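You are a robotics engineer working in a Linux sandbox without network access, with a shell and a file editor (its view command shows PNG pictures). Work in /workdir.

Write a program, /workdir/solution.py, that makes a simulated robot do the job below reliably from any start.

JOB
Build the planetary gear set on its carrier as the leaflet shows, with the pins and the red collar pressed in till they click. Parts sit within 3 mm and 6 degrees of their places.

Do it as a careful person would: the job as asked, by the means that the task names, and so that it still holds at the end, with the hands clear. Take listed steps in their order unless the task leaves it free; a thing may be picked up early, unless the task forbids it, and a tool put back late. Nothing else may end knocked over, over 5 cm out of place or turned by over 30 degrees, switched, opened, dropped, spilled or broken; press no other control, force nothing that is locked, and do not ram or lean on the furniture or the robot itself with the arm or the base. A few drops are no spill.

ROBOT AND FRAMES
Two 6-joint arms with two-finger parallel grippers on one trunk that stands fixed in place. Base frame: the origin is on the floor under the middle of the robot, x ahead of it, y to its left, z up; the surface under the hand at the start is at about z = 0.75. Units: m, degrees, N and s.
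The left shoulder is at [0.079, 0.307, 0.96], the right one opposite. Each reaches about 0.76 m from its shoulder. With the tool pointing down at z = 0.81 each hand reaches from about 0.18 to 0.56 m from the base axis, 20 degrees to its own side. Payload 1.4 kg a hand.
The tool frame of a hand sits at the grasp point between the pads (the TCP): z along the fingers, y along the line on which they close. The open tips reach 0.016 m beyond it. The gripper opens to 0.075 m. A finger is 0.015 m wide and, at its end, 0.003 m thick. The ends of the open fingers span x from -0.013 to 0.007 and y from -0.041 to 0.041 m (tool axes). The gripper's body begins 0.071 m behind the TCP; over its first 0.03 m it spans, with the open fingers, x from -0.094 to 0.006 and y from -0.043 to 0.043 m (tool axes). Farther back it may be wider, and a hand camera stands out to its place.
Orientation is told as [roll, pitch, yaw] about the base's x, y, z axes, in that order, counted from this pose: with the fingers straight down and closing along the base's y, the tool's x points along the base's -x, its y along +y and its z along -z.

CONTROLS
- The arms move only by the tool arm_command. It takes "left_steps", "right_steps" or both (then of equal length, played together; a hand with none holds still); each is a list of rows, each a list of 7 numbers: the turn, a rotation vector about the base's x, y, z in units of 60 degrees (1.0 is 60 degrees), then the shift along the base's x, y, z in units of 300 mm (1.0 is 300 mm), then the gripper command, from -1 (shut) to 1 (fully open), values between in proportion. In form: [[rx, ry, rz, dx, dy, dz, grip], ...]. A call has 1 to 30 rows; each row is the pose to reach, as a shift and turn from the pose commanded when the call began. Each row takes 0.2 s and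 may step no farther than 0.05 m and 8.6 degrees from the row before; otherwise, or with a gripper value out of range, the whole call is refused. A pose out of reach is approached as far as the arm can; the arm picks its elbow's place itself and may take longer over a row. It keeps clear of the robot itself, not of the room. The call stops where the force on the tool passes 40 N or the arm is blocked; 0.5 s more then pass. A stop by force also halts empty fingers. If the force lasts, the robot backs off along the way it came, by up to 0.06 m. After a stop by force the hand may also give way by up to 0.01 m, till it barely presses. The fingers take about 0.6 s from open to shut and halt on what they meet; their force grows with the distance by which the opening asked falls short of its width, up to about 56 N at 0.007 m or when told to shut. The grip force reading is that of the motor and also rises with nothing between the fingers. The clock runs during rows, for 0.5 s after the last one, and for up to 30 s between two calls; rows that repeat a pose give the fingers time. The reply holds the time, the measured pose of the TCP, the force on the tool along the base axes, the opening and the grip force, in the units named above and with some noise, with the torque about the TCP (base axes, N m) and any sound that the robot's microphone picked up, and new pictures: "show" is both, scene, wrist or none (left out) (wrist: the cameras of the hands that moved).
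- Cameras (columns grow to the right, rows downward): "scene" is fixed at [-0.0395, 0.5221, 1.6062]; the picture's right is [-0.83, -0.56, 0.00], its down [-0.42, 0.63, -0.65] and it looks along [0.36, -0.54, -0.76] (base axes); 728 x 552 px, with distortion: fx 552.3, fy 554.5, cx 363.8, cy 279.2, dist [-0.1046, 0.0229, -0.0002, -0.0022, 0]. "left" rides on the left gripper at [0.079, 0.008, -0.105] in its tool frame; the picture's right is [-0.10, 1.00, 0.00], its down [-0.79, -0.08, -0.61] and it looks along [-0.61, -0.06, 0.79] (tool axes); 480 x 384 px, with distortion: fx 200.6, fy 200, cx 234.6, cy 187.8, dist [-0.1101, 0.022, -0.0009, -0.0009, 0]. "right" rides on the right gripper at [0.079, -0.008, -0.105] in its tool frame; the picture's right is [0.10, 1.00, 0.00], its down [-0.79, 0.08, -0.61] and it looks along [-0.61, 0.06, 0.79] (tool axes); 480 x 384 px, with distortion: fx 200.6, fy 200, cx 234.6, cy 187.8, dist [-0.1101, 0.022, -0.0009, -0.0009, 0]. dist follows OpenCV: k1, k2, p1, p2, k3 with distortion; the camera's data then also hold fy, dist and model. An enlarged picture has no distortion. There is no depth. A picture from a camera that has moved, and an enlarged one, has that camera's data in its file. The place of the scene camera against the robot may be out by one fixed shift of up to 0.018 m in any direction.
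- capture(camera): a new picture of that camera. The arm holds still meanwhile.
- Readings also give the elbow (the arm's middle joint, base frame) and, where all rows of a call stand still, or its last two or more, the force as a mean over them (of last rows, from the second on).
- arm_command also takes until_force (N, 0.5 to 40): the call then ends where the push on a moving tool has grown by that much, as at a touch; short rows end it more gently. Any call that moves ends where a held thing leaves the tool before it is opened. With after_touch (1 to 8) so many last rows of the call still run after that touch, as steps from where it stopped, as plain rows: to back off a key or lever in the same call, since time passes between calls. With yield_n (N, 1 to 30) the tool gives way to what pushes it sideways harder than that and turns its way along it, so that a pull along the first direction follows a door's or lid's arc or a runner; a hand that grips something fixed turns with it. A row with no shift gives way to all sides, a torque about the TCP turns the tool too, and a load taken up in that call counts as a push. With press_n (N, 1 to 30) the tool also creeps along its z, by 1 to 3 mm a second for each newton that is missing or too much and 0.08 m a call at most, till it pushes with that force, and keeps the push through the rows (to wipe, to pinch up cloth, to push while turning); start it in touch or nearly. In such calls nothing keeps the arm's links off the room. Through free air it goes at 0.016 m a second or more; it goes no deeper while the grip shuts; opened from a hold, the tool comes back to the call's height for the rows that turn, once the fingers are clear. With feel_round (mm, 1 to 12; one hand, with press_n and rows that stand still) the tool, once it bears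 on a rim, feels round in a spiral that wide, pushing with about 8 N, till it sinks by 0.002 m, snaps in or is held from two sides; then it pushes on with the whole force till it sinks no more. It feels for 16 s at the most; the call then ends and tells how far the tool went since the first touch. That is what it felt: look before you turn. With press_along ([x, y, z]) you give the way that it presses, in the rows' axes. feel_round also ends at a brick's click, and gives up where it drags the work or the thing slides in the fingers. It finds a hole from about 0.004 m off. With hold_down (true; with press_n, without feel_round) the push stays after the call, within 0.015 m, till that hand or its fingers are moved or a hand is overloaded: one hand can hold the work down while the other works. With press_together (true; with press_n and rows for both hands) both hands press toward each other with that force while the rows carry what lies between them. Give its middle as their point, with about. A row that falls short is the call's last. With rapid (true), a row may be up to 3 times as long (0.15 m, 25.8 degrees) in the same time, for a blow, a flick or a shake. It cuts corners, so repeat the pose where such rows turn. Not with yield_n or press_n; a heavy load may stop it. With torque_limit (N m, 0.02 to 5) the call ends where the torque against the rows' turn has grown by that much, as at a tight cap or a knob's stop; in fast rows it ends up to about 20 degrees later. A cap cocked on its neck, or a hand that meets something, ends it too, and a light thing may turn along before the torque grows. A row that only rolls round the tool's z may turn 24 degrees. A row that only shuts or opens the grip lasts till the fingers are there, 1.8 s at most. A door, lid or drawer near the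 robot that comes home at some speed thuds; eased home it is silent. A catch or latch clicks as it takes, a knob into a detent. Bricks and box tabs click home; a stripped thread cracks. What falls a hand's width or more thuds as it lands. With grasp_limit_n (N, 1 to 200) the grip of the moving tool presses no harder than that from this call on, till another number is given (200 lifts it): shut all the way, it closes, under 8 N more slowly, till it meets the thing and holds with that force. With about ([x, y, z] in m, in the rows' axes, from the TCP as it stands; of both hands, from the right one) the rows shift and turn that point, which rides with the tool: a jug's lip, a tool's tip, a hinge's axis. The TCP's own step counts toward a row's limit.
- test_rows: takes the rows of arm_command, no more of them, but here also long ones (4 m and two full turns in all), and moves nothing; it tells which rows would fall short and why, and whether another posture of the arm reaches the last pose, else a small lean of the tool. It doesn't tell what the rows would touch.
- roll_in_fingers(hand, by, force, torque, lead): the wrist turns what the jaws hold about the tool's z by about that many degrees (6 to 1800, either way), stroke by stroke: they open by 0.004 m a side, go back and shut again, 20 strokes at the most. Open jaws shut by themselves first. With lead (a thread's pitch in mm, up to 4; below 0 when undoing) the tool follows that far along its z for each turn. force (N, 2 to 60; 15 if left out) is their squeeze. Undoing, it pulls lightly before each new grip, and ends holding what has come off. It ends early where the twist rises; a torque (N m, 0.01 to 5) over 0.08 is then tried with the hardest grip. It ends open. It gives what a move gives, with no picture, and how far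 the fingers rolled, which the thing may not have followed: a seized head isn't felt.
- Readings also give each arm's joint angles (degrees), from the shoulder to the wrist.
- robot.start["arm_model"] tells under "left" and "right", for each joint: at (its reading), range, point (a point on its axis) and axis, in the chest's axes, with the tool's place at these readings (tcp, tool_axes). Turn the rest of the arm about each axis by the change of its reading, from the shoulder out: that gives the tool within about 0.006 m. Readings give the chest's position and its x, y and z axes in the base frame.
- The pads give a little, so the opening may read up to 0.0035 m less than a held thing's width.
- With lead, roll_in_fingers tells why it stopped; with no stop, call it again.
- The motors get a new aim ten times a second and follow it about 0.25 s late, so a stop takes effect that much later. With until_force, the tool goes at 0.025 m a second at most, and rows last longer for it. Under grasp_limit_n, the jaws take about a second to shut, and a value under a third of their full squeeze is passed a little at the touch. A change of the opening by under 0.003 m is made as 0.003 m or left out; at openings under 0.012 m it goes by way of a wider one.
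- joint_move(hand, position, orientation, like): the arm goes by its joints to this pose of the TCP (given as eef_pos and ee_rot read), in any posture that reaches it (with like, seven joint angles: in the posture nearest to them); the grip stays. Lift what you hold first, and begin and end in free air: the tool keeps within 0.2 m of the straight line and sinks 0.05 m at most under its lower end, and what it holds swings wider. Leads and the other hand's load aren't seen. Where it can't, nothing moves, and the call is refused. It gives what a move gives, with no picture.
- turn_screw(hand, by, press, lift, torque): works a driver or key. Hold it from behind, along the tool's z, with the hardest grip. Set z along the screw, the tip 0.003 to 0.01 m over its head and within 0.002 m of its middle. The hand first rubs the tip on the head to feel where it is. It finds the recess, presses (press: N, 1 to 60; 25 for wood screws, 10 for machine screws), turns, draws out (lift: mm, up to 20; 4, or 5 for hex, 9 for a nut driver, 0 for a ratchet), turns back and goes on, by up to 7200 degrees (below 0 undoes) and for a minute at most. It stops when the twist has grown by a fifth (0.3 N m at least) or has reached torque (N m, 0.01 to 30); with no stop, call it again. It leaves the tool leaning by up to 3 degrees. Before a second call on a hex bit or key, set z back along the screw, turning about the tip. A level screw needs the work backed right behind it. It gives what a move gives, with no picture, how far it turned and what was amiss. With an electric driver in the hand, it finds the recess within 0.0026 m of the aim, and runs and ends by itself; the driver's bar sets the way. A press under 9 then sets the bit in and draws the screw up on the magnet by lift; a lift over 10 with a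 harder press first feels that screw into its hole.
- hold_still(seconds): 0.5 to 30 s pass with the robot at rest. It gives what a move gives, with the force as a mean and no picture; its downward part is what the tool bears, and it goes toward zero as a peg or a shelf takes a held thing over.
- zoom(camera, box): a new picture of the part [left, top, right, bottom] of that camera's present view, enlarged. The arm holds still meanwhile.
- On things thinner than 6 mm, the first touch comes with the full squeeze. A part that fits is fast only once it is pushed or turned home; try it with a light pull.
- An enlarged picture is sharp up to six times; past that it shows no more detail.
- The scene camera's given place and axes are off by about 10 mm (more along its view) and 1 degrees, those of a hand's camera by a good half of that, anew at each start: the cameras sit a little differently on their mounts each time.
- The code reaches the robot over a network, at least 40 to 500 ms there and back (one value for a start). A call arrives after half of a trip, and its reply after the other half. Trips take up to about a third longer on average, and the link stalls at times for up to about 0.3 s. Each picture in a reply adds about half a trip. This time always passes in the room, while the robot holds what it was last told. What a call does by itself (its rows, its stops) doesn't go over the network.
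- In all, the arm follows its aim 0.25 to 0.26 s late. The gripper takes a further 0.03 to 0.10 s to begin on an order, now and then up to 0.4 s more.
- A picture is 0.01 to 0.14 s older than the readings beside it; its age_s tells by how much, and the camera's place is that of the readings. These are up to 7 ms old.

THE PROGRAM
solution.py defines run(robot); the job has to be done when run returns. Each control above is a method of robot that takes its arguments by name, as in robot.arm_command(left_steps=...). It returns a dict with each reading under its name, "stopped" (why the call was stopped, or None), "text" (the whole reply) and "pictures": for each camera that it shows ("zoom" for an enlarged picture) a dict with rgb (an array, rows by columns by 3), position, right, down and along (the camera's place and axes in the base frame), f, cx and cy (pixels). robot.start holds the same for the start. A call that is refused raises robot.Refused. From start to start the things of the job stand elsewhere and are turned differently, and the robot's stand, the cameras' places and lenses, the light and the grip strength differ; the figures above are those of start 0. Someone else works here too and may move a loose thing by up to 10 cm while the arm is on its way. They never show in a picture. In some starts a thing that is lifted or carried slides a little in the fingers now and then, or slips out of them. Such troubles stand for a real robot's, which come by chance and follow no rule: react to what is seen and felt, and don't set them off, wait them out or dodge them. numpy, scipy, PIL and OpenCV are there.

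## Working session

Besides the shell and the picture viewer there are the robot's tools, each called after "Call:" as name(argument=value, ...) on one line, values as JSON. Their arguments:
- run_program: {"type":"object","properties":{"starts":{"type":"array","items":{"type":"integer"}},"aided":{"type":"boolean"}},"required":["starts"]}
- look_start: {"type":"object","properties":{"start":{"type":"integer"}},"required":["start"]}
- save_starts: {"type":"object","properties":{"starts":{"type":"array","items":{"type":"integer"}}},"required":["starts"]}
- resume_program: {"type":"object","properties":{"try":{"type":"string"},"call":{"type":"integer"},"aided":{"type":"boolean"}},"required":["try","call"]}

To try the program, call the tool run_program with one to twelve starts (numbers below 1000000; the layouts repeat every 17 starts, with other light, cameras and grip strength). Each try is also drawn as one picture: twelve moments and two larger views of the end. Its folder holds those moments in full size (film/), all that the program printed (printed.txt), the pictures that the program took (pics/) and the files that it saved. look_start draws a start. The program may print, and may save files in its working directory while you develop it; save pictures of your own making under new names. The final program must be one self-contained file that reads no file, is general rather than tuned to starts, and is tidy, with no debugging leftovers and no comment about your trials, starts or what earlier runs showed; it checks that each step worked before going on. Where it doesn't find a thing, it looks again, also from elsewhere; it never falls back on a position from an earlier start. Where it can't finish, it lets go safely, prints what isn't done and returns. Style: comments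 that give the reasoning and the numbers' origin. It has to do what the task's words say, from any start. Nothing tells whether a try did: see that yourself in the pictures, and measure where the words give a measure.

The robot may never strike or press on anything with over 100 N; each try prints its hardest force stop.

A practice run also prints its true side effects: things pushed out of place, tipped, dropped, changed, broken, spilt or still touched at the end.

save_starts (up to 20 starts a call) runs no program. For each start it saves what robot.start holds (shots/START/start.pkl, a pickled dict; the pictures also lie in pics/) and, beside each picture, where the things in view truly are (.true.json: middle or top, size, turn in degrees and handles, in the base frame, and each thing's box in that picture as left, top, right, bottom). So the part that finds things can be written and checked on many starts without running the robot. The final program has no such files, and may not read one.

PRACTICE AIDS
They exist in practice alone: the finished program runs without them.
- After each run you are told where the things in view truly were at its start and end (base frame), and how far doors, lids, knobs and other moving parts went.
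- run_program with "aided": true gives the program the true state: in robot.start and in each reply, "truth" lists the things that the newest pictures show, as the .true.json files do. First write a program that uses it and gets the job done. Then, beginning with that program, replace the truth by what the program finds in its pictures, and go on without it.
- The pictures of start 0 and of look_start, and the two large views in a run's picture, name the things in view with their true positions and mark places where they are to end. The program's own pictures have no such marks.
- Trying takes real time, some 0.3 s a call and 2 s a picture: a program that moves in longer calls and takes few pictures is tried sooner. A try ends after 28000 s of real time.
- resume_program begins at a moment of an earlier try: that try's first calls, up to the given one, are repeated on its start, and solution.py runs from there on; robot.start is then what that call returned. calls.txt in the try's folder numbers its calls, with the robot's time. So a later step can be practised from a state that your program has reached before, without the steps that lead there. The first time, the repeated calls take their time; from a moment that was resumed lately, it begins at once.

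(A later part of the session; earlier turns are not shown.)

```bash
cd /workdir; sed -n 640,1180p solution.py
```

```text
    """Vectors at twice their angle, which makes opposite slopes the same."""
    x, y = v[..., 0], v[..., 1]
    return np.stack([x * x - y * y, 2 * x * y], -1) / (norm(v)[..., None] + 1e-6)


# --------------------------------------------------------------------- parts
#
# Sizes are those of the set, measured in enlarged pictures. The gears have module 2.5, with 12,
# 16 and 40 teeth. A part's frame has z along its axis and its origin in the lower face; that of
# the carrier lies in the top of the disc.

DISC = 32.0                                 # top of the carrier's disc above the bench
ORBIT = 35.0                                # from the post to each pin: half of 2.5 * (12 + 16)
HOLES = ORBIT * heading(np.arange(4) * np.pi / 2)


class Shape:
    """A kind of part.

    edges(eye, pose) gives its edge table, solids the cylinders (radius, from z, to z) that enclose
    it, and teeth their number with the radius and height of a circle that runs over their ends.
    hold tells what width the fingers close on, how far their pads stay short of the part's axis,
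    and how far their tips stay above its lower face. weight is in N, reckoned for steel.
    """

    def __init__(self, name, edges, solids, hold=(0, 0, 0), weight=0, teeth=None, hollow=0):
        self.name, self.edges, self.solids = name, edges, solids
        self.hold, self.weight, self.teeth, self.hollow = hold, weight, teeth, hollow
        self.radius, self.height = solids[0][0], solids[-1][2]
        self.size = max(self.radius, self.height / 2)

    def seen_from(self, eye, pose):
        return self.edges(apply(inv(pose), eye), pose)


def carrier_edges(eye, pose):
    notch, parts = 4.47 * DEG, []
    for angle in np.arange(16) * np.pi / 8:
        land = (angle + notch + 0.01, angle + np.pi / 8 - notch - 0.01)
        parts += [arc(63.6, 0, 5, LIGHT, span=land),
                  arc(60, 0, 3, LIGHT, span=(angle - notch + 0.015, angle + notch - 0.015))]
        for side in (-1, 1):
            out = heading(angle + side * notch)
            parts.append(segment(60.6 * out, 63 * out, 2, side * np.cross(out, Z), LIGHT))
    flat = np.vstack(parts + [arc(7, 0, 20, -LIGHT, hole) for hole in HOLES])
    return np.vstack([flat[~behind_cylinder(flat[:, :3], eye, 9, 0.5, 36)],
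                      arc(4.8, 35.1, 24, LIGHT), flanks(8, 3, 22, 10, eye, EITHER),
                      flanks(6, 28, 33, 3, eye, EITHER)])


def pin_edges(eye, pose):
    """The light comes from above: it shows a standing pin's end, and the upper side of a pin that
    lies on the mat. Higher up, a pin may be lighter or darker than what is behind it."""
    profile, up = [(5, 0), (6, 1), (6, 34.5), (4.5, 36)], pose[2, :3]
    socket = arc(2, 36, 12 * (unit(eye - 36 * Z)[2] > 0.5), -LIGHT)
    if abs(up[2]) > 0.7:
        face = arc(*profile[-1 if up[2] > 0 else 0], 24, LIGHT)
        edges = silhouette(profile, 24, eye, EITHER)
        return np.vstack([edges[abs(edges[:, 2] - face[0, 2]) > 0.1], face, socket])
    if apply(pose, 18 * Z)[2] > TABLE + DISC - 5:
        facing = unit(eye - 18 * Z)[2]
        face = arc(*profile[-1 if facing > 0 else 0], 24 * (abs(facing) > 0.3), EITHER)
        return np.vstack([silhouette(profile, 24, eye, EITHER), face, socket])
    sides = flanks(6, 2, 34, 12, eye, LIGHT)
    edges = [sides[sides[:, 6:9] @ up > -0.85], socket]     # the underside is lost in its shadow
    for (radius, z), out in zip(profile, (-Z, -Z, Z, Z)):
        facing = unit(eye - z * Z) @ out
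        # The rim of an end shows until the chamfer hides it; that of the chamfer shows as a step
        # only from along the pin.
        if facing > -0.5 if radius < 6 else abs(facing) > 0.75 or facing <= -0.5:
            rim = arc(radius, z, 32, LIGHT)
            rim = rim[(rim[:, 6:9] @ up > 0.2) & (rim[:, 6:9] @ unit(eye * [1, 1, 0]) > 0.2)]
            beyond = unit(out - 0.7 * np.sign(facing) * rim[:, 6:9])
            edges.append(edge_rows(rim[:, :3], rim[:, 3:6], beyond, LIGHT))
    return np.vstack(edges)


def socket_end(view, pose):
    """Which end of a pin has the socket that the leaflet shows on top: 1 for the upper end of this
    pose, -1 for the other, 0 if this view doesn't tell. The plain end varies in grey by under 3 %,
    the other by over 9 %, except from straight ahead, where the socket's wall doesn't show."""
    facing = unit(view.eye - apply(pose, 18 * Z)) @ pose[:3, 2]
    face = np.vstack([arc(radius, 36 * (facing > 0), 16, LIGHT) for radius in (0.8, 1.5, 2.6)])
    grey = np.log(view.sample(view.pixels(apply(pose, face[:, :3]))).mean(-1) + 20)
    plain = grey.std() < 0.04 and abs(facing) < 0.95
    return np.sign(facing) * (abs(facing) > 0.5) * (-1 if plain else grey.std() > 0.08)


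def bearing_edges(eye, pose):
    return np.vstack([arc(16.5, 4, 48, LIGHT), bore(8.3, 4, 0.4, 28, eye)])


def lit_side(radius, inner, low, high, eye, pose):
    """The upper side of a cylinder that lies, which is brighter than the mat though not than the
    carrier. Its ends are in shadow; on a gear their rims are ragged about the inner radius."""
    colour = LIGHT if pose[2, 3] < TABLE + DISC else EITHER
    edges = [flanks(radius, low + 1, high - 1, int(high - low) // 2, eye, colour)]
    for z, out in ((low, -Z), (high, Z)):
        rim = arc(inner, z, int(3 * inner), colour)
        rim = rim[(rim[:, 6:9] @ pose[2, :3] > 0.3) & (rim[:, 6:9] @ unit(eye * [1, 1, 0]) > 0.3)]
        edges.append(edge_rows(rim[:, :3], rim[:, 3:6], out, colour))
    return np.vstack(edges)


def sun_edges(eye, pose):
    if abs(pose[2, 2]) < 0.2:
        gear, hub = lit_side(21.8, 18.5, 0, 16.5, eye, pose), lit_side(12.4, 12, 17, 22, eye, pose)
        beside_hub = (gear[:, 2] < 16) | (abs(gear[:, :3] @ unit(np.cross(eye, Z))) > 13)
        return np.vstack([gear[beside_hub], hub[hub[:, 2] > 21.5]])
    if pose[2, 2] < 0:
        return np.vstack([arc(17.1, 0, 48, LIGHT), arc(8.15, 0, 32, -LIGHT)])
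    root = arc(17.1, 16.5, 48, LIGHT)
    return np.vstack([root[~behind_cylinder(root[:, :3], eye, 13, 17, 22)],
                      arc(9.9, 22, 32, WARM), arc(8.15, 22, 32, -LIGHT)])


def pinion_edges(eye, pose):
    if abs(pose[2, 2]) < 0.2:
        return lit_side(16.2, 13.3, 0, 20, eye, pose)
    return np.vstack([arc(11.9, 20, 48, LIGHT), arc(8.2, 20, 32, WARM), bore(6.15, 20, 1, 32, eye)])


def ring_edges(eye, pose):
    edges = [arc(58.2, 20, 100, EITHER), arc(52.8, 20, 100, -LIGHT)]
    if unit(eye)[2] < 0.65:                 # seen this flat, its black wall tells more than its top
        foot = arc(58.3, 0, 100, -LIGHT)
        edges += [foot[foot[:, 6:9] @ eye > 59], flanks(58.9, 1, 19, 14, eye, -LIGHT)]
    return np.vstack(edges)


def star_edges(eye, pose):
    parts = [arc(13.6, 5, 32, -LIGHT)]
    for k, hole in enumerate(HOLES):
        angle = k * np.pi / 2
        parts += [arc(6.6, 5, 16, -LIGHT, hole),
                  arc(11, 5, 14, LIGHT, hole, (angle - np.pi / 2, angle + np.pi / 2))]
    return np.vstack(parts)


def collar_edges(eye, pose):
    edges = silhouette([(16.6, 0), (18.1, 1.5), (18.1, 10.5), (16.6, 12)], 56, eye, RED)
    if unit(eye)[2] < 0.8:                  # seen this flat, the top glares white
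        edges[edges[:, 2] > 10.4, 9:] = EITHER
    return edges


def upper_end(view, shape, pose):
    """1 if the centre gear or the collar is the way up that this pose says, else -1. The gear's top
    shows a brass bush, with twice the red over blue of the steel round it; the collar's underside
    shows a bore, which is darker than the face by over a third."""
    z = shape.height * (pose[2, 2] > 0)
    rings = np.array([arc(radius, z, 32, LIGHT) for radius in (9 if shape is SUN else 4.5, 11.2)])
    inner, outer = np.log(view.sample(view.pixels(apply(pose, rings[..., :3]))) + 20)
    step = np.median(inner - outer, 0)
    return np.sign(pose[2, 2] * (step[0] - step[2] - 0.25 if shape is SUN else step.mean() + 0.25))


CARRIER = Shape('carrier', carrier_edges, [(64, -DISC, 0), (8, 0, 26), (6, 26, 35)])
PIN = Shape('pin', pin_edges, [(6, 0, 36)], (12, 1.5, 16), 0.3)
BEARING = Shape('bearing', bearing_edges, [(16.5, 0, 4)], (33, 0, -1.5), 0.2)
SUN = Shape('centre gear', sun_edges, [(22, 0, 16.5), (12.4, 16.5, 22)], (43, 4, 4), 1.4,
            teeth=(16, 18.7, 16.2))
PINION = Shape('pinion', pinion_edges, [(16.5, 0, 20)], (32, 4, 7), 0.8, teeth=(12, 13.5, 19.5))
RING = Shape('ring gear', ring_edges, [(59, 0, 20)], (13, 10, 6), 4.6,
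             teeth=(40, 51.5, 19.5), hollow=47.5)
STAR = Shape('star plate', star_edges, [(46, 0, 5)], (42.5, 0, -0.5), 1.0)
COLLAR = Shape('collar', collar_edges, [(18, 0, 12)], (36, 2, 2), 0.3)


class Part:
    def __init__(self, shape, pose):
        self.shape, self.pose = shape, pose
        self.seat = None                    # its place on the carrier, once it is in it
        self.studied_by = None              # the side whose camera has had a close look at it
        self.sighted = Z                    # the way from it to the camera at that look
        self.doubts = 0                     # close looks in a row that left something open
        self.moves = 0                      # how often it has been put down on the bench
        self.barred = []                    # tool poses in which the robot is in its own way

    @property
    def middle(self):
        return apply(self.pose, self.shape.height / 2 * Z)

    @property
    def stands(self):
        return self.pose[2, 2] > 0.8

    @property
    def lies(self):
        return abs(self.pose[2, 2]) < 0.6

    def clashes(self, other):
        """Whether this part's middle is in the other part, unless one lies inside the other."""
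        apart = norm((other.middle - self.middle)[:2])
        small, large = sorted((self.shape, other.shape), key=lambda shape: shape.radius)
        return large.hollow - small.radius + 2 < apart < max(other.shape.radius, 10) + 2

    def flipped(self):
        return self.pose @ shift(self.shape.height * Z) @ spin(0, np.pi)

    def rims(self):
        """For each solid, points round its two ends."""
        return [apply(self.pose, np.vstack([arc(radius, z, 24, EITHER)[:, :3] for z in ends]))
                for radius, *ends in self.shape.solids]

    def hides(self, points, eye):
        back = inv(self.pose)
        points, eye = apply(back, points), apply(back, eye)
        hidden = np.any([behind_cylinder(points, eye, radius + 0.6, low + 0.5, high - 0.5)
                         for radius, low, high in self.shape.solids], 0)
        ray = eye - points
        shares = ((np.array([0, self.shape.height]) - points[:, 2:]) / ray[:, 2:]).clip(0)
        crossings = points[:, None] + shares[..., None] * ray[:, None]
        return hidden & (norm(crossings[..., :2]).max(1) >= self.shape.hollow)


def finger_edges(gap):
    """The outline of the fingertips as the hand's own camera sees it, in tool axes."""
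    parts = []
    for side in (-1, 1):
        corners = np.array([(4.7, 6.4, -4), (4.7, 3.2, 14), (4.7, 2.1, 16), (4.7, 0.5, 16),
                            (3.2, 0, 16), (-5, 0, 16), (-8.3, 0, 14), (-19, 0, 2)])
        corners[:, 1] = side * (corners[:, 1] + gap / 2 + 0.4)
        parts += [segment(a, b, count, out, EITHER) for a, b, count, out in
                  zip(corners[::2], corners[1::2], (10, 3, 8, 10), (side * Y, Z, Z, unit(Z - X)))]
    return np.vstack(parts)


def hand_hull(opening, camera):
    """Points on the outside of a hand, in tool axes: fingers, body, wrist and camera."""
    depth = np.r_[16:-9:-6, -16:-72:-11]
    stations = [-71, -39, -24, -4, 16]
    back = np.interp(depth, stations, [-94, -75, -50, -26, -6])
    thick = np.interp(depth, stations, [20, 20, 14, 7, 3])
    points = [(x, side * (opening / 2 + y), z)
              for z, x_back, y_out in zip(depth, back, thick)
              for x in np.linspace(x_back, 6, int((6 - x_back) / (7 if z > -9 else 14)) + 2)
              for y in (0, y_out * (1 if x > -30 else 0.4)) for side in (-1, 1)]
    points += [(x, y, z) for x in np.linspace(-94, 6, 6) for y in np.linspace(-48, 48, 6)
               for z in (-71, -101)]
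    points += [(-44 + 45 * np.cos(a), 45 * np.sin(a), z)
               for a in np.arange(8) * np.pi / 4 for z in (-135, -175, -215, -255)]
    cube = np.stack(np.meshgrid(*[[-14, 0, 14]] * 3), -1).reshape(-1, 3)
    return np.vstack([points, apply(camera, cube - 8 * Z)])


# --------------------------------------------------------------------- bench

# Front, half width and top of the plate that the arms stand on, from where the robot stops short.
PLATE = np.array([168.0, 440.0, 846.0])
LOW, TRAY = 22.0, 6.0                       # height of racks and loose things; of the tray's plate
UNSEEN = 90.0                               # height allowed for where no picture reaches
TALL, SLOPE = 290.0, 2.3                    # the leaflet's stand: its height, and rise over run


def off_plate(points):
    return (abs(points) - PLATE).max(-1)


def behind_plate(points, eye):
    """Which points on the bench the robot's plate hides from an eye above it."""
    share = (PLATE[2] - points[..., 2:]) / np.maximum(eye[..., 2:] - points[..., 2:], 1)
    crossing = points + share.clip(0, 1) * (eye - points)
    return ((np.minimum(crossing[..., 0], points[..., 0] + 25) < PLATE[0])
            & (abs(crossing[..., 1]) < PLATE[1]))


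def disc(radius):
    return cv2.getStructuringElement(cv2.MORPH_ELLIPSE, (2 * radius + 1,) * 2)


def regions(view):
    """Splits a picture at its edges. Gives a picture of how blue each pixel is, and for each large
    region its mask and how mottled it is; both in logarithms, which exposure leaves alone."""
    log = np.log(cv2.GaussianBlur(view.rgb, (0, 0), 1.3) + 20)
    slope = norm(np.dstack([cv2.Sobel(log, -1, 1, 0), cv2.Sobel(log, -1, 0, 1)])) / 8
    labels, _ = ndimage.label(ndimage.binary_opening(slope < 0.04, iterations=2))
    core = labels * (ndimage.distance_transform_edt(labels > 0) > 8)
    grey = log.mean(-1)
    band = abs(cv2.GaussianBlur(grey, (0, 0), 2) - cv2.GaussianBlur(grey, (0, 0), 4))
    large = np.flatnonzero(np.bincount(core.ravel())[1:] > 400) + 1
    return log[..., 2] - log[..., 0], [(labels == k, np.median(band[core == k])) for k in large]


class Bench:
    """The parts that are known, and a map of the heights of everything else."""
    CELL = 2.0

    def __init__(self):
        x, y = np.meshgrid(np.arange(-100, 1000, self.CELL), np.arange(-720, 780, self.CELL),
                           indexing='ij')
        self.spots = np.dstack([x, y, np.full_like(x, TABLE)])
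        self.parts = []
        self.failures = []                  # tool poses in which a grasp has failed
        # Until the bench has been seen, all of it counts as crowded, and its back as tall.
        self.clutter = np.clip((x - 490) * SLOPE, 70, TALL).astype(np.float32)
        self.back = self.clutter > 70
        self.bare = np.zeros(x.shape, bool)
        self.paper = np.zeros(x.shape, bool)
        self.seen = np.zeros(x.shape, bool)

    def of_kind(self, shape):
        return [part for part in self.parts if part.shape is shape]

    def cells(self, points):
        index = np.rint((points[..., :2] - self.spots[0, 0, :2]) / self.CELL).astype(int)
        return tuple(np.moveaxis(index.clip(0, np.array(self.bare.shape) - 1), -1, 0))

    def footprint(self, points):
        mask = np.zeros(self.bare.shape, np.uint8)
        corners = np.stack(self.cells(points)[::-1], -1).astype(np.int32)
        return cv2.fillConvexPoly(mask, cv2.convexHull(corners), 1) > 0

    def take_in(self, views):
        """Marks what the pictures of one camera show as bare mat and as paper. The mat is mottled
        (0.0035 and more) and paper is not (under 0.002); floor and wood are mottled too, but
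        less blue by 0.2 and more."""
        split = [regions(view) for view in views]
        tint = np.percentile(np.concatenate([blue[mask] for blue, found in split
                                             for mask, mottle in found if mottle > 0.0028]), 85)
        for view, (blue, found) in zip(views, split):
            kinds = np.ones(blue.shape, np.uint8)
            for mask, mottle in found:
                if mottle < 0.0022 and view.rgb[mask].mean() > 90:
                    kinds[mask] = 2
                elif mottle > 0.0028 and abs(np.median(blue[mask]) - tint) < 0.09:
                    kinds[mask & (abs(blue - tint) < 0.17)] = 3
            pixels = view.pixels(self.spots).astype(np.float32)
            kinds = cv2.remap(kinds, pixels, None, cv2.INTER_NEAREST)
            self.seen |= kinds > 0
            self.paper |= kinds == 2
            self.bare |= kinds == 3

    def map_clutter(self):
        """Whatever no picture shows as bare, and is no known part, stands on the bench. Sheets of
        paper, which stand behind the work, lean back from their near edge."""
        taken = ~self.bare
        for part in self.parts:
            if part.shape not in (BEARING, STAR):       # these two lie on a tray, which stays
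                mask = self.footprint(np.vstack(part.rims())).astype(np.uint8)
                taken &= cv2.dilate(mask, disc(5)) == 0
        taken = cv2.morphologyEx(taken.astype(np.uint8), cv2.MORPH_OPEN, disc(3))
        taken = (cv2.dilate(taken, disc(7)) > 0) & ~self.bare   # a part may lie against a rack
        sheets = self.paper & taken & (self.spots[..., 0] > self.of_kind(CARRIER)[0].middle[0])
        sheets = cv2.morphologyEx(sheets.astype(np.uint8), cv2.MORPH_CLOSE, disc(6))
        sheets = cv2.morphologyEx(sheets, cv2.MORPH_OPEN, disc(12))
        sheets = cv2.morphologyEx(sheets, cv2.MORPH_CLOSE, np.ones((1, 75), np.uint8))  # drawings
        sheets = (cv2.dilate(sheets, disc(7)) > 0) & taken
        sheets |= ~self.seen & self.back
        sheets = ndimage.binary_propagation(sheets, np.outer([0, 1, 1], [0, 1, 0]), taken)
        # The near edge is taken over a width of 120 mm, since a stand's sides are upright.
        behind = np.cumsum(ndimage.maximum_filter1d(sheets, 61), 0) * self.CELL
        self.clutter = np.where(sheets, (behind * SLOPE).clip(LOW, TALL), taken * LOW)
        self.clutter[~self.seen] = self.clutter[~self.seen].clip(UNSEEN)
        self.clutter = self.clutter.astype(np.float32)
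        for part in self.parts:
            if part.shape in (BEARING, STAR):
                near = norm(self.spots - part.middle) < part.shape.radius + 45
                self.clutter[near & (self.clutter == LOW)] = TRAY

    def rails(self, part):
        """The line on which fingers would shut on the two rails under this part, if it is the
        bearing and on the tray. They are longer than it is wide and run toward the star plate.
        Where it has tipped off one, the fingers are clear of them only along its slope."""
        if part.shape is BEARING and part.middle[2] > TABLE + TRAY - 1:
            if tilt_of(part.pose) > 12 * DEG:
                return unit(np.cross(part.pose[:3, 2], Z))
            for star in self.of_kind(STAR):
                return unit(star.middle - part.middle)
        return np.zeros(3)

    def relief(self, without=(), margin=2):
        """A function that tells how far points are above whatever lies within margin of them."""
        height = self.clutter + np.float32(TABLE)
        for part in self.parts:
            if part not in without:
                for rim in part.rims():
                    mask = self.footprint(rim)
                    if part.shape.hollow:
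                        inner = part.shape.hollow / part.shape.radius
                        mask &= ~self.footprint(part.middle + inner * (rim - part.middle))
                    height[mask] = np.maximum(height[mask], rim[:, 2].max())
        height = cv2.dilate(height, disc(int(margin / self.CELL)))
        return lambda points: points[..., 2] - height[self.cells(points)]

    def crowding(self, part):
        """A function that gives, for sets of points, the cost of being in or close to anything but
        this part. Shadows make things look up to 18 mm wider on the map, so a set that only
        reaches into the outskirts of one may well be free."""
        bare, *grown = (self.relief([part], margin) for margin in (0, 2, 6, 12))
        inland = ndimage.distance_transform_edt(bare(self.spots) < -1) * self.CELL

        def cost(points):
            sunk = [(-above(points) - 2).clip(0) for above in grown]
            deep = np.minimum(inland[self.cells(points)], 1.5 * sunk[0])
            return np.max([deep, *sunk], -1).T @ [3, 1, 0.2, 0.06]
        return cost

    def hidden(self, view, points, without):
        hidden = view.behind_fingers(points) | behind_plate(points, view.eye)
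        hidden |= ~view.inside(view.pixels(points))
        for part in self.parts:
            if part not in without and len(points) and norm(part.middle - points[0]) < 220:
                hidden |= part.hides(points, view.eye)
        return hidden

    def outline(self, view, shape, without=()):
        """A function that gives the edges of a shape which this view would show at a pose."""
        def visible(pose):
            edges = shape.seen_from(view.eye, pose)
            return edges[~self.hidden(view, apply(pose, edges[:, :3]), without)]
        return visible

    def teeth(self, view, shape, pose, without=()):
        """Gives how clearly a gear's teeth show, from 0 to 1, and its pose turned so that one of
        them points along x. Their ends are brighter than the gaps, which makes a wave."""
        count, radius, z = shape.teeth
        angle = np.arange(count * 8) * np.pi / (4 * count)
        points = apply(pose, radius * heading(angle) + z * (pose[2, 2] > 0) * Z)
        grey = np.log(view.sample(view.pixels(points)).mean(-1) + 20)
        wave = grey - ndimage.uniform_filter1d(grey, 8, mode='wrap')
        wave *= ~ndimage.maximum_filter1d(self.hidden(view, points, without), 8, mode='wrap')
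        phase = wave @ np.exp(1j * count * angle)
        clarity = abs(phase) / np.sqrt((wave @ wave + 0.05) * max(np.count_nonzero(wave), 32) / 2)
        return clarity, pose @ spin(2, np.angle(phase) / count)


# ------------------------------------------------------ moving over the bench

ASLANT = unit(Z + 0.62 * heading(np.arange(12) * np.pi / 6))    # sides that show heights


def grid(*axes):
    """All combinations of the values, as one flat array for each axis."""
    return [values.ravel() for values in np.meshgrid(*axes, indexing='ij')]


class Worker(Hand):
    """A hand that knows the bench and what it is holding."""

    def __init__(self, robot, side, bench):
        super().__init__(robot, side)
        self.bench = bench
        self.outward = np.sign(self.chain.base[1])

    def bearing(self, point):
        return np.arctan2(*(point - self.chain.base)[1::-1])

    def hull(self, opening=None):
        points = hand_hull(self.gap if opening is None else opening, self.mount())
        if self.held:
            points = np.vstack([points, *Part(self.held.shape, self.in_hand).rims()])
        return points

    def raised(self, q, height):
        """Joint angles with the tool lifted to this height, as nearly as the arm can."""
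        T = self.tool(q)
        T[..., 2, 3] = np.maximum(T[..., 2, 3], height)
        low = self.chain.low + 2 * DEG
        low[2] = 16 * DEG
        return np.clip(self.joints(T), low, self.chain.high - 2 * DEG)

    def route(self, end):
        """A path to these joint angles that stays 10 mm over everything in the way but goes no
        higher than need be, so that a part that is lost hasn't far to fall."""
        above, hull = self.bench.relief([self.held], margin=10), self.hull()
        line = np.linspace(self.q, end, int(abs(end - self.q).max() / (2 * DEG)) + 2)
        lowest = self.tool(line[[0, -1]])[:, 2, 3].min()
        heights = np.maximum(self.tool(line)[:, 2, 3], lowest)
        for _ in range(5):
            points = apply(self.tool(self.raised(line, heights)), hull)
            over_plate = np.where(off_plate(points) < 30, points[..., 2] - PLATE[2] - 20, 10)
            lack = (10 - np.minimum(above(points), over_plate).min(1)).clip(0)
            # The arm cuts corners, so it rises early and comes down late; and only once.
            heights = np.maximum(heights, ndimage.maximum_filter1d((heights + lack) * (lack > 0), 7))
            heights = np.minimum(*(np.maximum.accumulate(heights[::k])[::k] for k in (1, -1)))
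        return [*self.raised(line, heights.clip(max=lowest + 300)), end]

    def travel(self, goal):
        end = self.joints(goal)
        self.lead = np.zeros(6)
        self.follow(self.route(end))
        if self.fell_short:
            raise Trouble('the %s arm is in its own way' % self.side)
        # Friction alone leaves the arm up to 12 mm off its goal, or reads as several newtons.
        astray = norm(change(goal, self.tool())[:3]) > 12
        if self.stopped or (astray and norm(self.force + self.load * Z) > 8):
            near = norm((self.bench.spots - place_of(self.tool()))[..., :2]) < 130
            self.bench.clutter[near & (self.bench.clutter >= LOW)] += 40    # taller than thought
            raise Trouble('the %s hand met something on its way' % self.side)
        if astray or abs(self.q - end).max() > 2 * DEG:
            self.aim = self.command_for(self.q)     # the robot's command was not the one meant
            self.follow([end])

    def reaches(self, goal):
        """Asks the robot whether, with the fingers as they are, it gets there clear of itself. The
        command may have to lead the tool by some millimetres, which is allowed for."""
        q = self.joints(shift([-3, 0, -5]) @ goal)
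        path = [*np.linspace(self.raised(self.q, 950), self.raised(q, 950), 6), q]
        return 'would meet' not in self.robot.test_rows(**self.rows(path))['text']

    def park(self):
        goal = tool_pose([270, 430 * self.outward, 970], 30 * DEG * self.outward, 15 * DEG)
        if norm(place_of(goal) - place_of(self.tool())) > 40:
            self.travel(goal)

    def viewpoints(self, point, distance, sides=(Z,)):
        """Free poses from which the camera sees a point ahead of the fingers; first those that
        are near, and that look from one of these sides."""
        yaw, lean, side, stretch = grid(np.arange(-120, 121, 20) * DEG, np.arange(-10, 56, 8) * DEG,
                                        [-0.4, 0, 0.4], [1, 1.25, 1.6, 2])
        T = tool_pose(np.zeros(3), yaw + self.bearing(point), lean)
        # 0.45 up in the picture is midway between its upper border and the fingertips.
        ray = unit(np.c_[side, np.full_like(side, -0.45), np.ones_like(side)])
        seen = apply(self.mount(), ray * (distance * stretch)[:, None])
        T[:, :3, 3] = point - np.einsum('nij,nj->ni', T[:, :3, :3], seen)
        eye = place_of(T @ self.mount())
        usable = (self.leeway(T) > 4 * DEG) & ~behind_plate(point - 15 * X, eye - 40 * X)
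        T, eye, stretch, side = T[usable], eye[usable], stretch[usable], side[usable]
        above = self.bench.relief([self.held], margin=16)
        sight = point + np.linspace(0.25, 1, 8)[:, None] * (eye - point)[:, None]
        points = apply(T, self.hull())
        free = (above(points).min(1) > 20) & (off_plate(points).min(1) > 35)
        askew = np.arccos((unit(eye - point) @ np.transpose(sides)).max(1).clip(max=1))
        cost = (askew / (22 * DEG)) ** 2 + 5 * np.log(stretch)
        cost += abs(side) + norm(self.joints(T) - self.q) / 2 + 10 * (above(sight).min(1) < -10)
        return T[free][np.argsort(cost[free])]

    def face(self, point, distance, choice=0, sides=(Z,)):
        """Goes to where a point is seen well, if there is such a place. A higher choice looks
        from another side."""
        poses = self.viewpoints(point, distance, sides)[:60]
        if len(poses):
            self.travel(spread_out(poses, self.joints(poses), choice + 1)[-1])
        return len(poses) > 0

    def inspect(self, point, radius, distance, choice=0, sides=(Z,)):
        return self.look(point, radius) if self.face(point, distance, choice, sides) else None


def spread_out(things, places, count):
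```

```bash
cd /workdir; sed -n 1180,1660p solution.py
```

```text
def spread_out(things, places, count):
    """The first thing, and then each time the one farthest from those already chosen."""
    chosen = [0]
    while len(chosen) < count:
        chosen.append(norm(places[:, None] - places[chosen]).min(1).argmax())
    return things[chosen]


# ------------------------------------------------------- survey and calibration

# How many of each there are, in the order in which they are told apart: the later ones have
# plain outlines that pieces of the earlier ones share.
SET = {RING: 1, STAR: 1, SUN: 1, COLLAR: 1, PINION: 4, BEARING: 1, PIN: 4}
TIPS = 12 * Z                               # the point between the fingertips, in tool axes


def on_bench(place, yaw=0.0, height=0.0):
    return upright([place[0], place[1], TABLE + height], yaw)


def lying_poses(shape, place):
    lying = shift(shape.radius * Z) @ spin(1, np.pi / 2) @ shift(-shape.height / 2 * Z)
    return [on_bench(place, yaw * DEG) @ lying for yaw in range(0, 180 * (1 + (shape is SUN)), 12)]


def resting_poses(shape, place):
    """The ways in which a part lies at a place when it is left alone."""
    if shape is PIN:
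        return lying_poses(shape, place)
    if shape is STAR:
        return [on_bench(place, yaw, 9) for yaw in np.arange(0, 90, 6) * DEG]
    return [on_bench(place, 0, 9 if shape is BEARING else 0)]


def tumbled_poses(shape, place):
    """The other ways in which it may come to rest after a fall."""
    if shape is PIN:
        return [on_bench(place), Part(shape, on_bench(place)).flipped()]
    return lying_poses(shape, place) if shape in (SUN, PINION, COLLAR) else [on_bench(place)]


def fallen_poses(shape, place, heights):
    """How a part may rest on the carrier: on the disc as on the bench; all but a pin also aslant,
    or at one of these heights, on what is already there."""
    tumbled = shift(DISC * Z) @ tumbled_poses(shape, place)
    if shape is PIN:
        return [*shift(DISC * Z) @ resting_poses(shape, place), *tumbled]
    tips = np.arctan(7 / shape.radius) * heading(np.arange(6) * np.pi / 3)
    if shape is RING:                       # it is so large that a few degrees show
        tips = np.vstack([tips, 1.9 * norm(tips[0]) * heading(np.arange(12) * np.pi / 6)])
    return [moved(on_bench(place, yaw, DISC + height), np.r_[0, 0, 0, tip])
            for yaw in np.arange(9 if shape is STAR else 1) * 10 * DEG
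            for height in heights for tip in (0 * Z, *tips)] + list(tumbled)


def resting_belief(shape, reach):
    """Thin parts lie on rails, or aslant beside one; the others flat on the bench."""
    if shape in (BEARING, STAR):
        return belief_of([reach, reach, 6], 12)
    return belief_of([reach, reach, 2], [1.5, 1.5, 12])


def examine(bench, view, shape, pose, belief, without=(), prior=None):
    """Fits a shape near a pose; None unless the picture bears it out."""
    # A tilt of a few degrees moves the edges of the large ring a long way.
    reaches = (12, 9) * (shape is RING) + (6, 4, 3, 2, 2)
    fit = refine(view, bench.outline(view, shape, without), pose, belief, prior, reaches)
    fit.share = fit.agree.sum() / len(shape.seen_from(view.eye, fit.pose))
    fit.toothed = False
    if shape.teeth and not Part(shape, fit.pose).lies:
        clarity, turned = bench.teeth(view, shape, fit.pose, without)
        if clarity > 0.48:                  # gears give over 0.53, things like them under 0.42
            fit.toothed, fit.pose = True, turned
    # The ring is dark on a dark mat, so it is known mainly by its teeth.
    needed = 0.25 if shape is RING else 0.5
    return fit if fit.support > needed and fit.share > needed / 2 else None


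def locate(bench, view, part, poses, reach, belief):
    """Finds a known part within reach of one of these poses, of which the first is expected."""
    found = search(view, bench.outline(view, part.shape, [part]), poses, reach, count=3)
    fits = [examine(bench, view, part.shape, pose, belief, [part], poses[0]) for _, pose in found]
    return max(filter(None, fits), key=lambda fit: fit.share, default=None)


def merit_of(shape, fit, missed):
    """How sure it is that a fit is a real part. Those show over 0.8 of their edges, corners of
    other things up to 0.7; a gear's face is known by its teeth. Each look in vain that was taken
    at the place counts against it."""
    part = Part(shape, fit.pose)
    plain = fit.share * (part.lies or not shape.teeth)
    vain = sum(norm(place - part.middle) < 10 for place in missed)
    return (0.9 + fit.share / 10 if fit.toothed else plain) - 0.15 * vain


def discover(bench, shape, views, poses_at=resting_poses, least=0.6, missed=()):
    """Adds the parts of this kind that the pictures show on the bench and that aren't known yet."""
    fits = []
    for view in views:
        found = search(view, lambda pose: shape.seen_from(view.eye, pose),
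                       poses_at(shape, view.target), 170, level=True, count=SET[shape] + 1)
        for score, pose in found:
            by_teeth = shape.teeth and not Part(shape, pose).lies
            if score > (0.25 if by_teeth else 0.5 if shape is STAR else 0.68):
                fit = examine(bench, view, shape, pose, resting_belief(shape, 5), bench.parts)
                if fit:
                    fit.merit = merit_of(shape, fit, missed)
                    fits.append(fit)
    for fit in sorted(fits, key=lambda fit: -fit.merit):
        part = Part(shape, fit.pose)
        known = any(part.clashes(other) for other in bench.parts if other.shape is not CARRIER)
        # Nothing fits far under the carrier's disc.
        possible = norm((bench.of_kind(CARRIER)[0].middle - part.middle)[:2]) > 55
        possible &= bench.clutter[bench.cells(part.middle)] < 3 * LOW or bench.bare[
            norm(bench.spots - part.middle) < shape.radius + 20].any()      # else it is a drawing
        if possible and not known and fit.merit > least and len(bench.of_kind(shape)) < SET[shape]:
            bench.parts.append(part)


def sweep(hand, offset=0):
    """Overlapping pictures of this hand's half of the bench, as far as either arm reaches."""
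    views = []
    rows = (70, 230, 390) if hand.outward > 0 else (-90, -240, -390)
    for k, y in enumerate(rows):
        for x in (260, 410, 560, 710)[::(-1) ** k]:
            view = hand.inspect(np.array([x - offset, y + offset, TABLE + 10]), 120, 300)
            if view:
                views.append(view)
    hand.park()
    return views


def find_carrier(bench, view, place, reach, yaws):
    outline = bench.outline(view, CARRIER, bench.parts)
    poses = [on_bench(place, yaw, DISC) for yaw in yaws]
    fits = [refine(view, outline, pose, belief_of(30, 6), reaches=(10, 6, 4, 3, 2, 2))
            for score, pose in search(view, outline, poses, reach, level=True) if score > 0.2]
    return fits[0] if fits and fits[0].support > 0.6 and len(fits[0].edges) > 120 else None


def find_fingers(hand):
    """Takes a picture of the open fingers. Gives where the point between their tips is in the
    camera's axes, or None if they don't stand out. Their gap tells the distance."""
    view = hand.look(apply(hand.tool(), TIPS), 50)
    edges = finger_edges(view.gap)
    ray = unit(apply(view.tool, TIPS) - view.eye)
    poses = shift(np.arange(-28, 29, 4)[:, None] * ray) @ view.tool
    for _, pose in search(view, lambda pose: edges, poses, 14):
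        fit = refine(view, lambda pose: edges, pose, belief_of(10, 0.3))
        return apply(fit.seen, TIPS) if fit.support > 0.6 else None


def calibrate(hands, fits, tips, carrier):
    """Sets the hands' errors and the carrier's place so that all pictures show it there, level,
    and show the fingertips where they are."""
    # Likely sizes of the errors, from the task's description of arms and cameras.
    likely = np.r_[[0.7 * DEG] * 3, [3 * DEG] * 3, [10] * 3, [9] * 3, [0.5 * DEG] * 3, [0.3] * 3]
    noise = np.r_[[0.5] * 3, [0.2 * DEG] * 3]

    def misses(x):
        pose, out = on_bench(x[:2], x[2] * DEG, DISC), [x[3:]]
        for hand, errors in zip(hands, x[3:].reshape(len(hands), -1) * likely):
            own = [fit for fit in fits if fit.view.hand is hand]
            cameras = hand.camera(np.reshape([fit.view.q for fit in own], (-1, 6)), errors)
            out += [change(pose, camera @ fit.seen) / noise for camera, fit in zip(cameras, own)]
            out += [(apply(hand.mount(errors), seen) - TIPS) / 0.4 for seen in tips[hand.side]]
        return np.concatenate(out)

    start = np.concatenate([carrier.pose[:2, 3], [yaw_of(carrier.pose) / DEG]]
                           + [hand.errors / likely for hand in hands])
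    result = least_squares(misses, start, loss='soft_l1', f_scale=2, max_nfev=25)
    carrier.pose = on_bench(result.x[:2], result.x[2] * DEG, DISC)
    for hand, errors in zip(hands, result.x[3:].reshape(len(hands), -1) * likely):
        hand.errors = errors


def set_up(hands, bench, carrier):
    """Each hand looks at the carrier from well spread postures and is calibrated on it."""
    fits, tips = [], {hand.side: [] for hand in hands}
    for hand in hands:
        poses = hand.viewpoints(place_of(carrier.pose), 220)
        poses = poses[:max(12, len(poses) * 2 // 3)]
        for k, pose in enumerate(spread_out(poses, hand.joints(poses), 8)):
            hand.travel(pose)
            seen = find_fingers(hand) if len(tips[hand.side]) < 4 else None
            if seen is not None:
                tips[hand.side].append(seen)
            view = hand.look(place_of(carrier.pose), 85 if k else 105)
            yaws = yaw_of(carrier.pose) + np.arange(-8, 9, 4) * DEG
            fit = find_carrier(bench, view, place_of(carrier.pose), 50, yaws)
            if fit:
                fits.append(fit)
                if k in (0, 3):
                    calibrate(hands, fits, tips, carrier)
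        calibrate(hands, fits, tips, carrier)
        hand.park()


def survey(hands, bench, offset):
    """Finds the carrier, calibrates the hands on it and then finds the parts. Gives the carrier."""
    bench.parts.clear()
    for hand in hands:
        hand.park()
    views = [view for hand in hands for view in sweep(hand, offset)]
    fits = [find_carrier(bench, view, view.target, 130, np.arange(-45, 45, 7.5) * DEG)
            for view in views if abs(view.target[1]) < 260]
    fits = [fit for fit in fits if fit]
    if not fits:
        raise Trouble('the carrier was not found')
    best = max(fits, key=lambda fit: fit.agree.sum()).pose
    carrier = Part(CARRIER, on_bench(place_of(best), yaw_of(best), DISC))
    bench.parts.append(carrier)
    set_up(hands, bench, carrier)
    for view in views:
        view.refresh()
    for hand in hands:
        bench.take_in([view for view in views if view.hand is hand])
    bench.map_clutter()
    for shape in SET:
        discover(bench, shape, views)
    bench.map_clutter()
    return carrier


# ------------------------------------------------------------------ handling

PADS = 10 * Z                               # where a pad bears: 6 mm from its end and its edges
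HOVER = 36.0                                # from this far above, the camera sees a part in full


class Grasp(namedtuple('Grasp', 'in_hand width skew')):
    """A part's pose in the shut fingers, the width between them, and the angle by which they turn
    it as they shut."""

    def pose(self, part):
        return upright(part.middle, self.skew) @ shift(-part.middle) @ part.pose @ inv(self.in_hand)

    @property
    def opening(self):
        return np.rint(self.width + 16 + 20 * abs(self.skew))


def grasps(part):
    """All ways to take a part, as one Grasp of arrays; how much less sure each is than the best;
    and a number that they share if they differ only by the part's symmetry."""
    shape = part.shape
    width, short, depth = shape.hold
    if not part.lies:
        # A pad rests on two teeth of a gear, or between two arms of the star plate.
        count = shape.teeth[0] if shape.teeth else 4 if shape is STAR else 24
        sides = [-52, 52] if shape is RING else [0]     # the ring is taken by its wall
        yaw, lean, side = grid((np.arange(count) + 0.5) * 2 * np.pi / count,
                               np.r_[-35:0:10, 0:66:5] * DEG, sides)
        tips = side[:, None] * Y + depth * Z - short * X
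        frame = np.eye(4) if part.pose[2, 2] > 0 else inv(part.pose) @ part.flipped()
        width, skew, risk, group = np.full_like(yaw, width), 0 * yaw, 0 * yaw, lean + side
    else:
        # Leaning far, across its near end, so that the far end can be stood on; else across its
        # middle. Where there is no room for that: across any end, askew, or from end to end.
        yaw, lean, skew, along = grid(np.arange(4) * np.pi / 2, np.r_[-35:0:9, 1:65:3] * DEG,
                                      np.array([0, -20, 20, -40, 40]) * DEG, [-1, 0, 1])
        across = abs(np.cos(yaw)) > 0.5
        keep = np.where(across, skew * along == 0, (skew == 0) & (along == 0))
        yaw, lean, skew, along, across = (v[keep] for v in (yaw, lean, skew, along, across))
        tips = along[:, None] * (shape.height / 2 - 5) * X - (shape.radius + 1) * Z
        frame = inv(part.pose) @ upright(part.middle, np.arctan2(*part.pose[1::-1, 2]))
        width, group = np.where(across, width, shape.height), lean + 9 * yaw + 99 * along
        risk = 12 * abs(skew) + 4 * across * abs(along + (lean > 30 * DEG))
    pads = tips + 6 * (abs(np.sin(lean)) + np.cos(lean))[:, None] * Z
    tools = frame @ spin(2, yaw) @ shift(pads) @ spin(1, np.pi - lean) @ shift(-PADS)
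    # Beyond 55 degrees the camera comes down to the bench; that is only for the farthest parts.
    return Grasp(inv(tools), width, skew), risk + 4 * (lean / DEG - 55).clip(0), group


def attitudes(shape, in_hand):
    """The poses, over the origin, in which a part so held can be put on the bench. A pin may lie
    or stand; any other part is put as nearly upright as the hand can lean. The last one, at the
    hand's easiest lean, is for when no other is within reach."""
    x, y, z = in_hand[:3, 2]
    leans = wrap(np.arctan2(-x, -z) + np.arange(4) * np.pi / 2)
    leans = leans[abs(leans) < 65 * DEG] if shape is PIN else leans[:1].clip(-55 * DEG, 55 * DEG)
    for lean in [*leans[:len(leans) * (abs(y) < 0.7)], 20 * DEG]:
        pose = tool_pose(np.zeros(3), 0.0, lean) @ in_hand
        if abs(pose[2, 2]) > 0.94:
            pose = twist(np.r_[0, 0, 0, np.cross(pose[:3, 2], np.sign(pose[2, 2]) * Z)]) @ pose
        part = Part(shape, pose)
        yield shift(-np.r_[part.middle[:2], np.vstack(part.rims())[:, 2].min()]) @ pose


class Handler(Worker):
    """A hand that takes parts and puts them down."""

    def strain(self, poses, opening, crowding, extra=0.0):
        """How awkward it is to work at each tool pose; infinite where it is out of reach."""
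        leeway = np.minimum(self.leeway(poses), self.leeway(shift(HOVER * Z) @ poses))
        # At a lean of 20 degrees the camera looks on well and a push hardly bends the wrist.
        lean, cant = np.arcsin(-poses[:, 2, 0]), np.arcsin(poses[:, 2, 1])
        cost = ((lean - 20 * DEG) / (25 * DEG)) ** 2 + (cant / (10 * DEG)) ** 2 + extra
        cost += (self.joints(poses)[:, 5] / 2) ** 2 + 10 * DEG / np.maximum(leeway, 1e-3)
        cost += 20 * behind_plate(place_of(poses) - 15 * X,
                                  place_of(poses @ self.mount()) + HOVER * Z)
        cost[leeway < 2.5 * DEG] = np.inf
        order = np.argsort(cost)
        cost[order[300:]] = np.inf
        best = order[np.isfinite(cost[order])]
        if len(best):
            hull = hand_hull(opening, self.mount())
            points = apply(poses[best], hull)
            cost[best] += 2 * (8 - off_plate(points).min(1)).clip(0)
            points[:, hull[:, 2] < -30, 2] -= 6     # only the fingers may touch the bench
            cost[best] += crowding(points)
        return cost

    def best_goal(self, in_hand, width, goals_for, crowding):
        """goals_for(hand, in_hand) gives the poses open to a part so held, and what they cost."""
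        goals, extra = goals_for(self, in_hand)
        cost = self.strain(goals @ inv(in_hand), width + 8, crowding, extra)
        return cost.min(), goals[cost.argmin()]

    def plan(self, part, goals_for, crowding):
        """The cost of the easiest grasp that also gets the part to a goal, and that grasp."""
        ways, cost, group = grasps(part)
        tools = ways.pose(part)
        cost += 8 * (tools[:, :3, 1] @ self.bench.rails(part)) ** 2
        for failed in self.bench.failures:
            cost += 6 * np.exp(-norm(norm(tools[:, :3, :3] - failed[:3, :3])) / 0.6
                               - norm((place_of(tools) - place_of(failed))[:, :2]) / 30)
        for barred in part.barred:
            cost[norm(norm(tools[:, :3, :3] - barred[:3, :3])) < 0.06] = np.inf
        for opening in np.unique(ways.opening):
            same = ways.opening == opening
            cost[same] = self.strain(tools[same], opening - 2, crowding, cost[same])
        best, done = (np.inf, None), set()
        for k in np.argsort(cost):
            if cost[k] < best[0] and group[k] not in done:
                done.add(group[k])
                grasp = Grasp(*(values[k] for values in ways))
                total = cost[k] + self.best_goal(grasp.in_hand, grasp.width, goals_for, crowding)[0]
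                if total < best[0]:
                    best = total, grasp
        return best

    def sink(self, goal, heights):
        """Comes down through these heights above a pose, making up for the miss at each. Only a
        steady descent keeps the joints' friction steady. It stops where something holds it back
        with some 4 N. Gives the height reached."""
        for k, height in enumerate(heights):
            stage = shift(height * Z) @ goal
            self.go(stage)
            lag = self.tool()[2, 3] - stage[2, 3]
            if not self.held and norm(change(stage, self.tool())[3:]) > 4 * DEG:
                raise Trouble('the %s arm does not follow in this posture' % self.side)
            if self.stopped or (lag > 2 and self.force[2] + self.load > 3) or (k and lag > 8):
                break
            self.correct(stage)
        return height + lag

    def rise(self, height):
        self.go(shift(height * Z) @ self.tool())

    def spot(self, view, part, reach, beliefs):
        """Looks for a loose part within reach of its last pose, and notes where it is now. A later,
        looser belief has to explain the picture clearly better than the first."""
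        turns = np.array([0, -12, -6, 6, 12] if part.lies or part.shape is STAR else [0]) * DEG
        poses = upright(part.middle, turns) @ shift(-part.middle) @ part.pose
        fits = [locate(self.bench, view, part, poses, reach, belief) for belief in beliefs]
        merits = [fit.share - 0.08 * k if fit else 0 for k, fit in enumerate(fits)]
        fit = fits[np.argmax(merits)]
        if fit:
            part.pose = fit.pose
        return fit

    def study(self, part):
        """Takes a close look at a part: from above, or aslant to see a pin's end. If three looks
        don't tell its ends apart, it counts as it is; it is looked at again once it stands."""
        shape, sides = part.shape, [Z]
        if shape is PIN:
            sides = unit(Z + np.outer([1, -1], part.pose[:3, 2])) if part.lies else ASLANT
        choice, part.doubts = part.doubts, part.doubts + 1
        view = self.inspect(part.middle, shape.size + 18, 150 + shape.size, choice, sides)
        if not view:
            raise Trouble('the %s cannot be seen from near' % shape.name)
        fit = self.spot(view, part, 14, [resting_belief(shape, 8), belief_of(15, 12)])
        # Any straight edge is half a pin, and a lying pin is more than half a standing one.
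        weak = fit and shape is PIN and fit.share < (0.5 if part.lies else 0.65)
        if weak and part.doubts < 2:
            return
        if weak or not fit:
            raise Missing('the %s is not where it was' % shape.name, part)
        end = socket_end(view, part.pose) if shape is PIN else 1
        if shape in (SUN, COLLAR) and not part.lies:
            end = upper_end(view, shape, part.pose)
        if end < 0:
            part.pose = part.flipped()
        if end or part.doubts > 2:
            part.studied_by, part.sighted, part.doubts = self.side, unit(view.eye - part.middle), 0

    def home_in(self, part):
        """Looks at a part from between the fingers; False if it should show but doesn't. The part
        is taken to be where this line of sight and that of the close look come together."""
        eye = place_of(self.camera())
        dark = part.lies and part.shape.teeth       # the face that it turns to the camera
        if dark or behind_plate(part.middle - part.shape.size / 2 * X, eye):
            return True
        view = self.look(part.middle, part.shape.size + 14)
        points = apply(part.pose, part.shape.seen_from(eye, part.pose)[:, :3])
        belief = belief_of(1.2, [1, 1, 5])
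        belief[:3, :3] -= 0.8 * belief[0, 0] * np.outer(part.sighted, part.sighted)
        return (self.bench.hidden(view, points, [part]).mean() > 0.6
                or bool(self.spot(view, part, 9, [keeping_distance(belief, eye - part.middle)])))

    def measure(self, view, close=False, swings=(0,), needed=0.0):
        """Finds the held part in a picture, and notes how it sits in the fingers. It may have swung
        between the pads by about one of these angles (degrees)."""
        part, pads = self.held, view.tool @ shift(PADS)
        shape, part.pose = part.shape, view.tool @ self.in_hand
        ray = unit(view.eye - apply(part.pose, shape.height * Z))
        # Seen square to its axis, a gear shows no face, and a pin no swing.
        edge_on = abs(ray @ part.pose[:3, 2]) < 0.1
        if edge_on and (shape is not PIN or len(swings) > 1):
            return None
        # The smaller a part, the less its apparent size tells about its distance.
        facing = upright(np.zeros(3), yaw_of(view.tool))
        belief = belief_of([min(shape.radius / 20, 2), 1.5, 1.5], [3, 3, 8], facing)
        if shape is PIN:
            belief = belief_of(1.5, [1.5, 0.3 if edge_on else 1.5, 8], facing)
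        if shape is PINION or (shape is PIN and not close):
            belief = keeping_distance(belief, ray)
        poses = pads @ spin(1, np.array(swings) * DEG) @ shift(-PADS) @ self.taken
        fits = [locate(self.bench, view, part, [pose], 8, belief) for pose in poses]
        fits = [fit for fit in fits if fit and fit.support > needed]
        fit = max(fits, key=lambda fit: fit.agree.sum(), default=None)
        if fit:
            self.in_hand, part.pose = inv(view.tool) @ fit.pose, fit.pose
        return fit

    def pick(self, part, grasp):
        part.studied_by = None
        self.bench.failures.append(grasp.pose(part))    # until it has worked
        self.travel(shift(HOVER * Z) @ grasp.pose(part))
        for heights in ([HOVER, 27, 20, 15, 12], [9, 6, 4, 2, 0]):
            if not self.home_in(part) and heights[0] == HOVER:
                raise Trouble('the %s does not show between the fingers' % part.shape.name)
            goal = grasp.pose(part)
            height = self.sink(goal, heights)
            if height > heights[-1] + 6:
                raise Trouble('the fingers could not get down to the %s' % part.shape.name)
        if height > 1.5:
            self.sink(goal, [0, -1])
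        self.grip(0)
        # Too deep, the fingers shut on the rails under a thin part, or wedge between its arms.
        for extra in (1.5, 3) if part.shape in (BEARING, STAR) else ():
            if self.gap > grasp.width + 1:
                self.grip(grasp.opening)
                self.rise(16)
                self.sink(goal, extra + np.array([12, 9, 6, 4, 2, 0]))
                self.grip(0)
        # The pads give, so the gap reads up to 3.5 mm less than the width; on teeth, which are
        # reckoned with that, a smaller gap means a hold on one tooth only.
        least = -2 if part.shape in (SUN, PINION) and not part.lies else -4.5
        if not least < self.gap - grasp.width < (2 if part.shape is BEARING else 4.5):
            if self.gap < 3:                            # they may have dipped into a hole
                self.rise(16)
            self.grip(grasp.opening)
            raise Trouble('the fingers missed the %s' % part.shape.name)
        gripped = self.tool()
        miss = inv(gripped) @ goal
        miss[1, 3] = 0                                  # the pads have centred the part
        self.held, self.held_gap = part, self.gap
        self.taken = self.in_hand = miss @ grasp.in_hand
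        # The arm yields 1 to 3 mm to a newton, so a short lift tries the hold with a light pull.
        for height in (14, HOVER):
            self.go(shift(height * Z) @ gripped)
            if self.force[2] + self.load < -7 and change(gripped, self.tool())[2] < height / 2:
                self.held, self.in_hand = None, np.eye(4)
                self.go(gripped)
                self.grip(grasp.opening)
                raise Trouble('the fingers took hold of something fixed')

    def carry(self, goals_for, crowding, height):
        """Brings the held part to this height above the easiest of the goals, and gives that goal.
```

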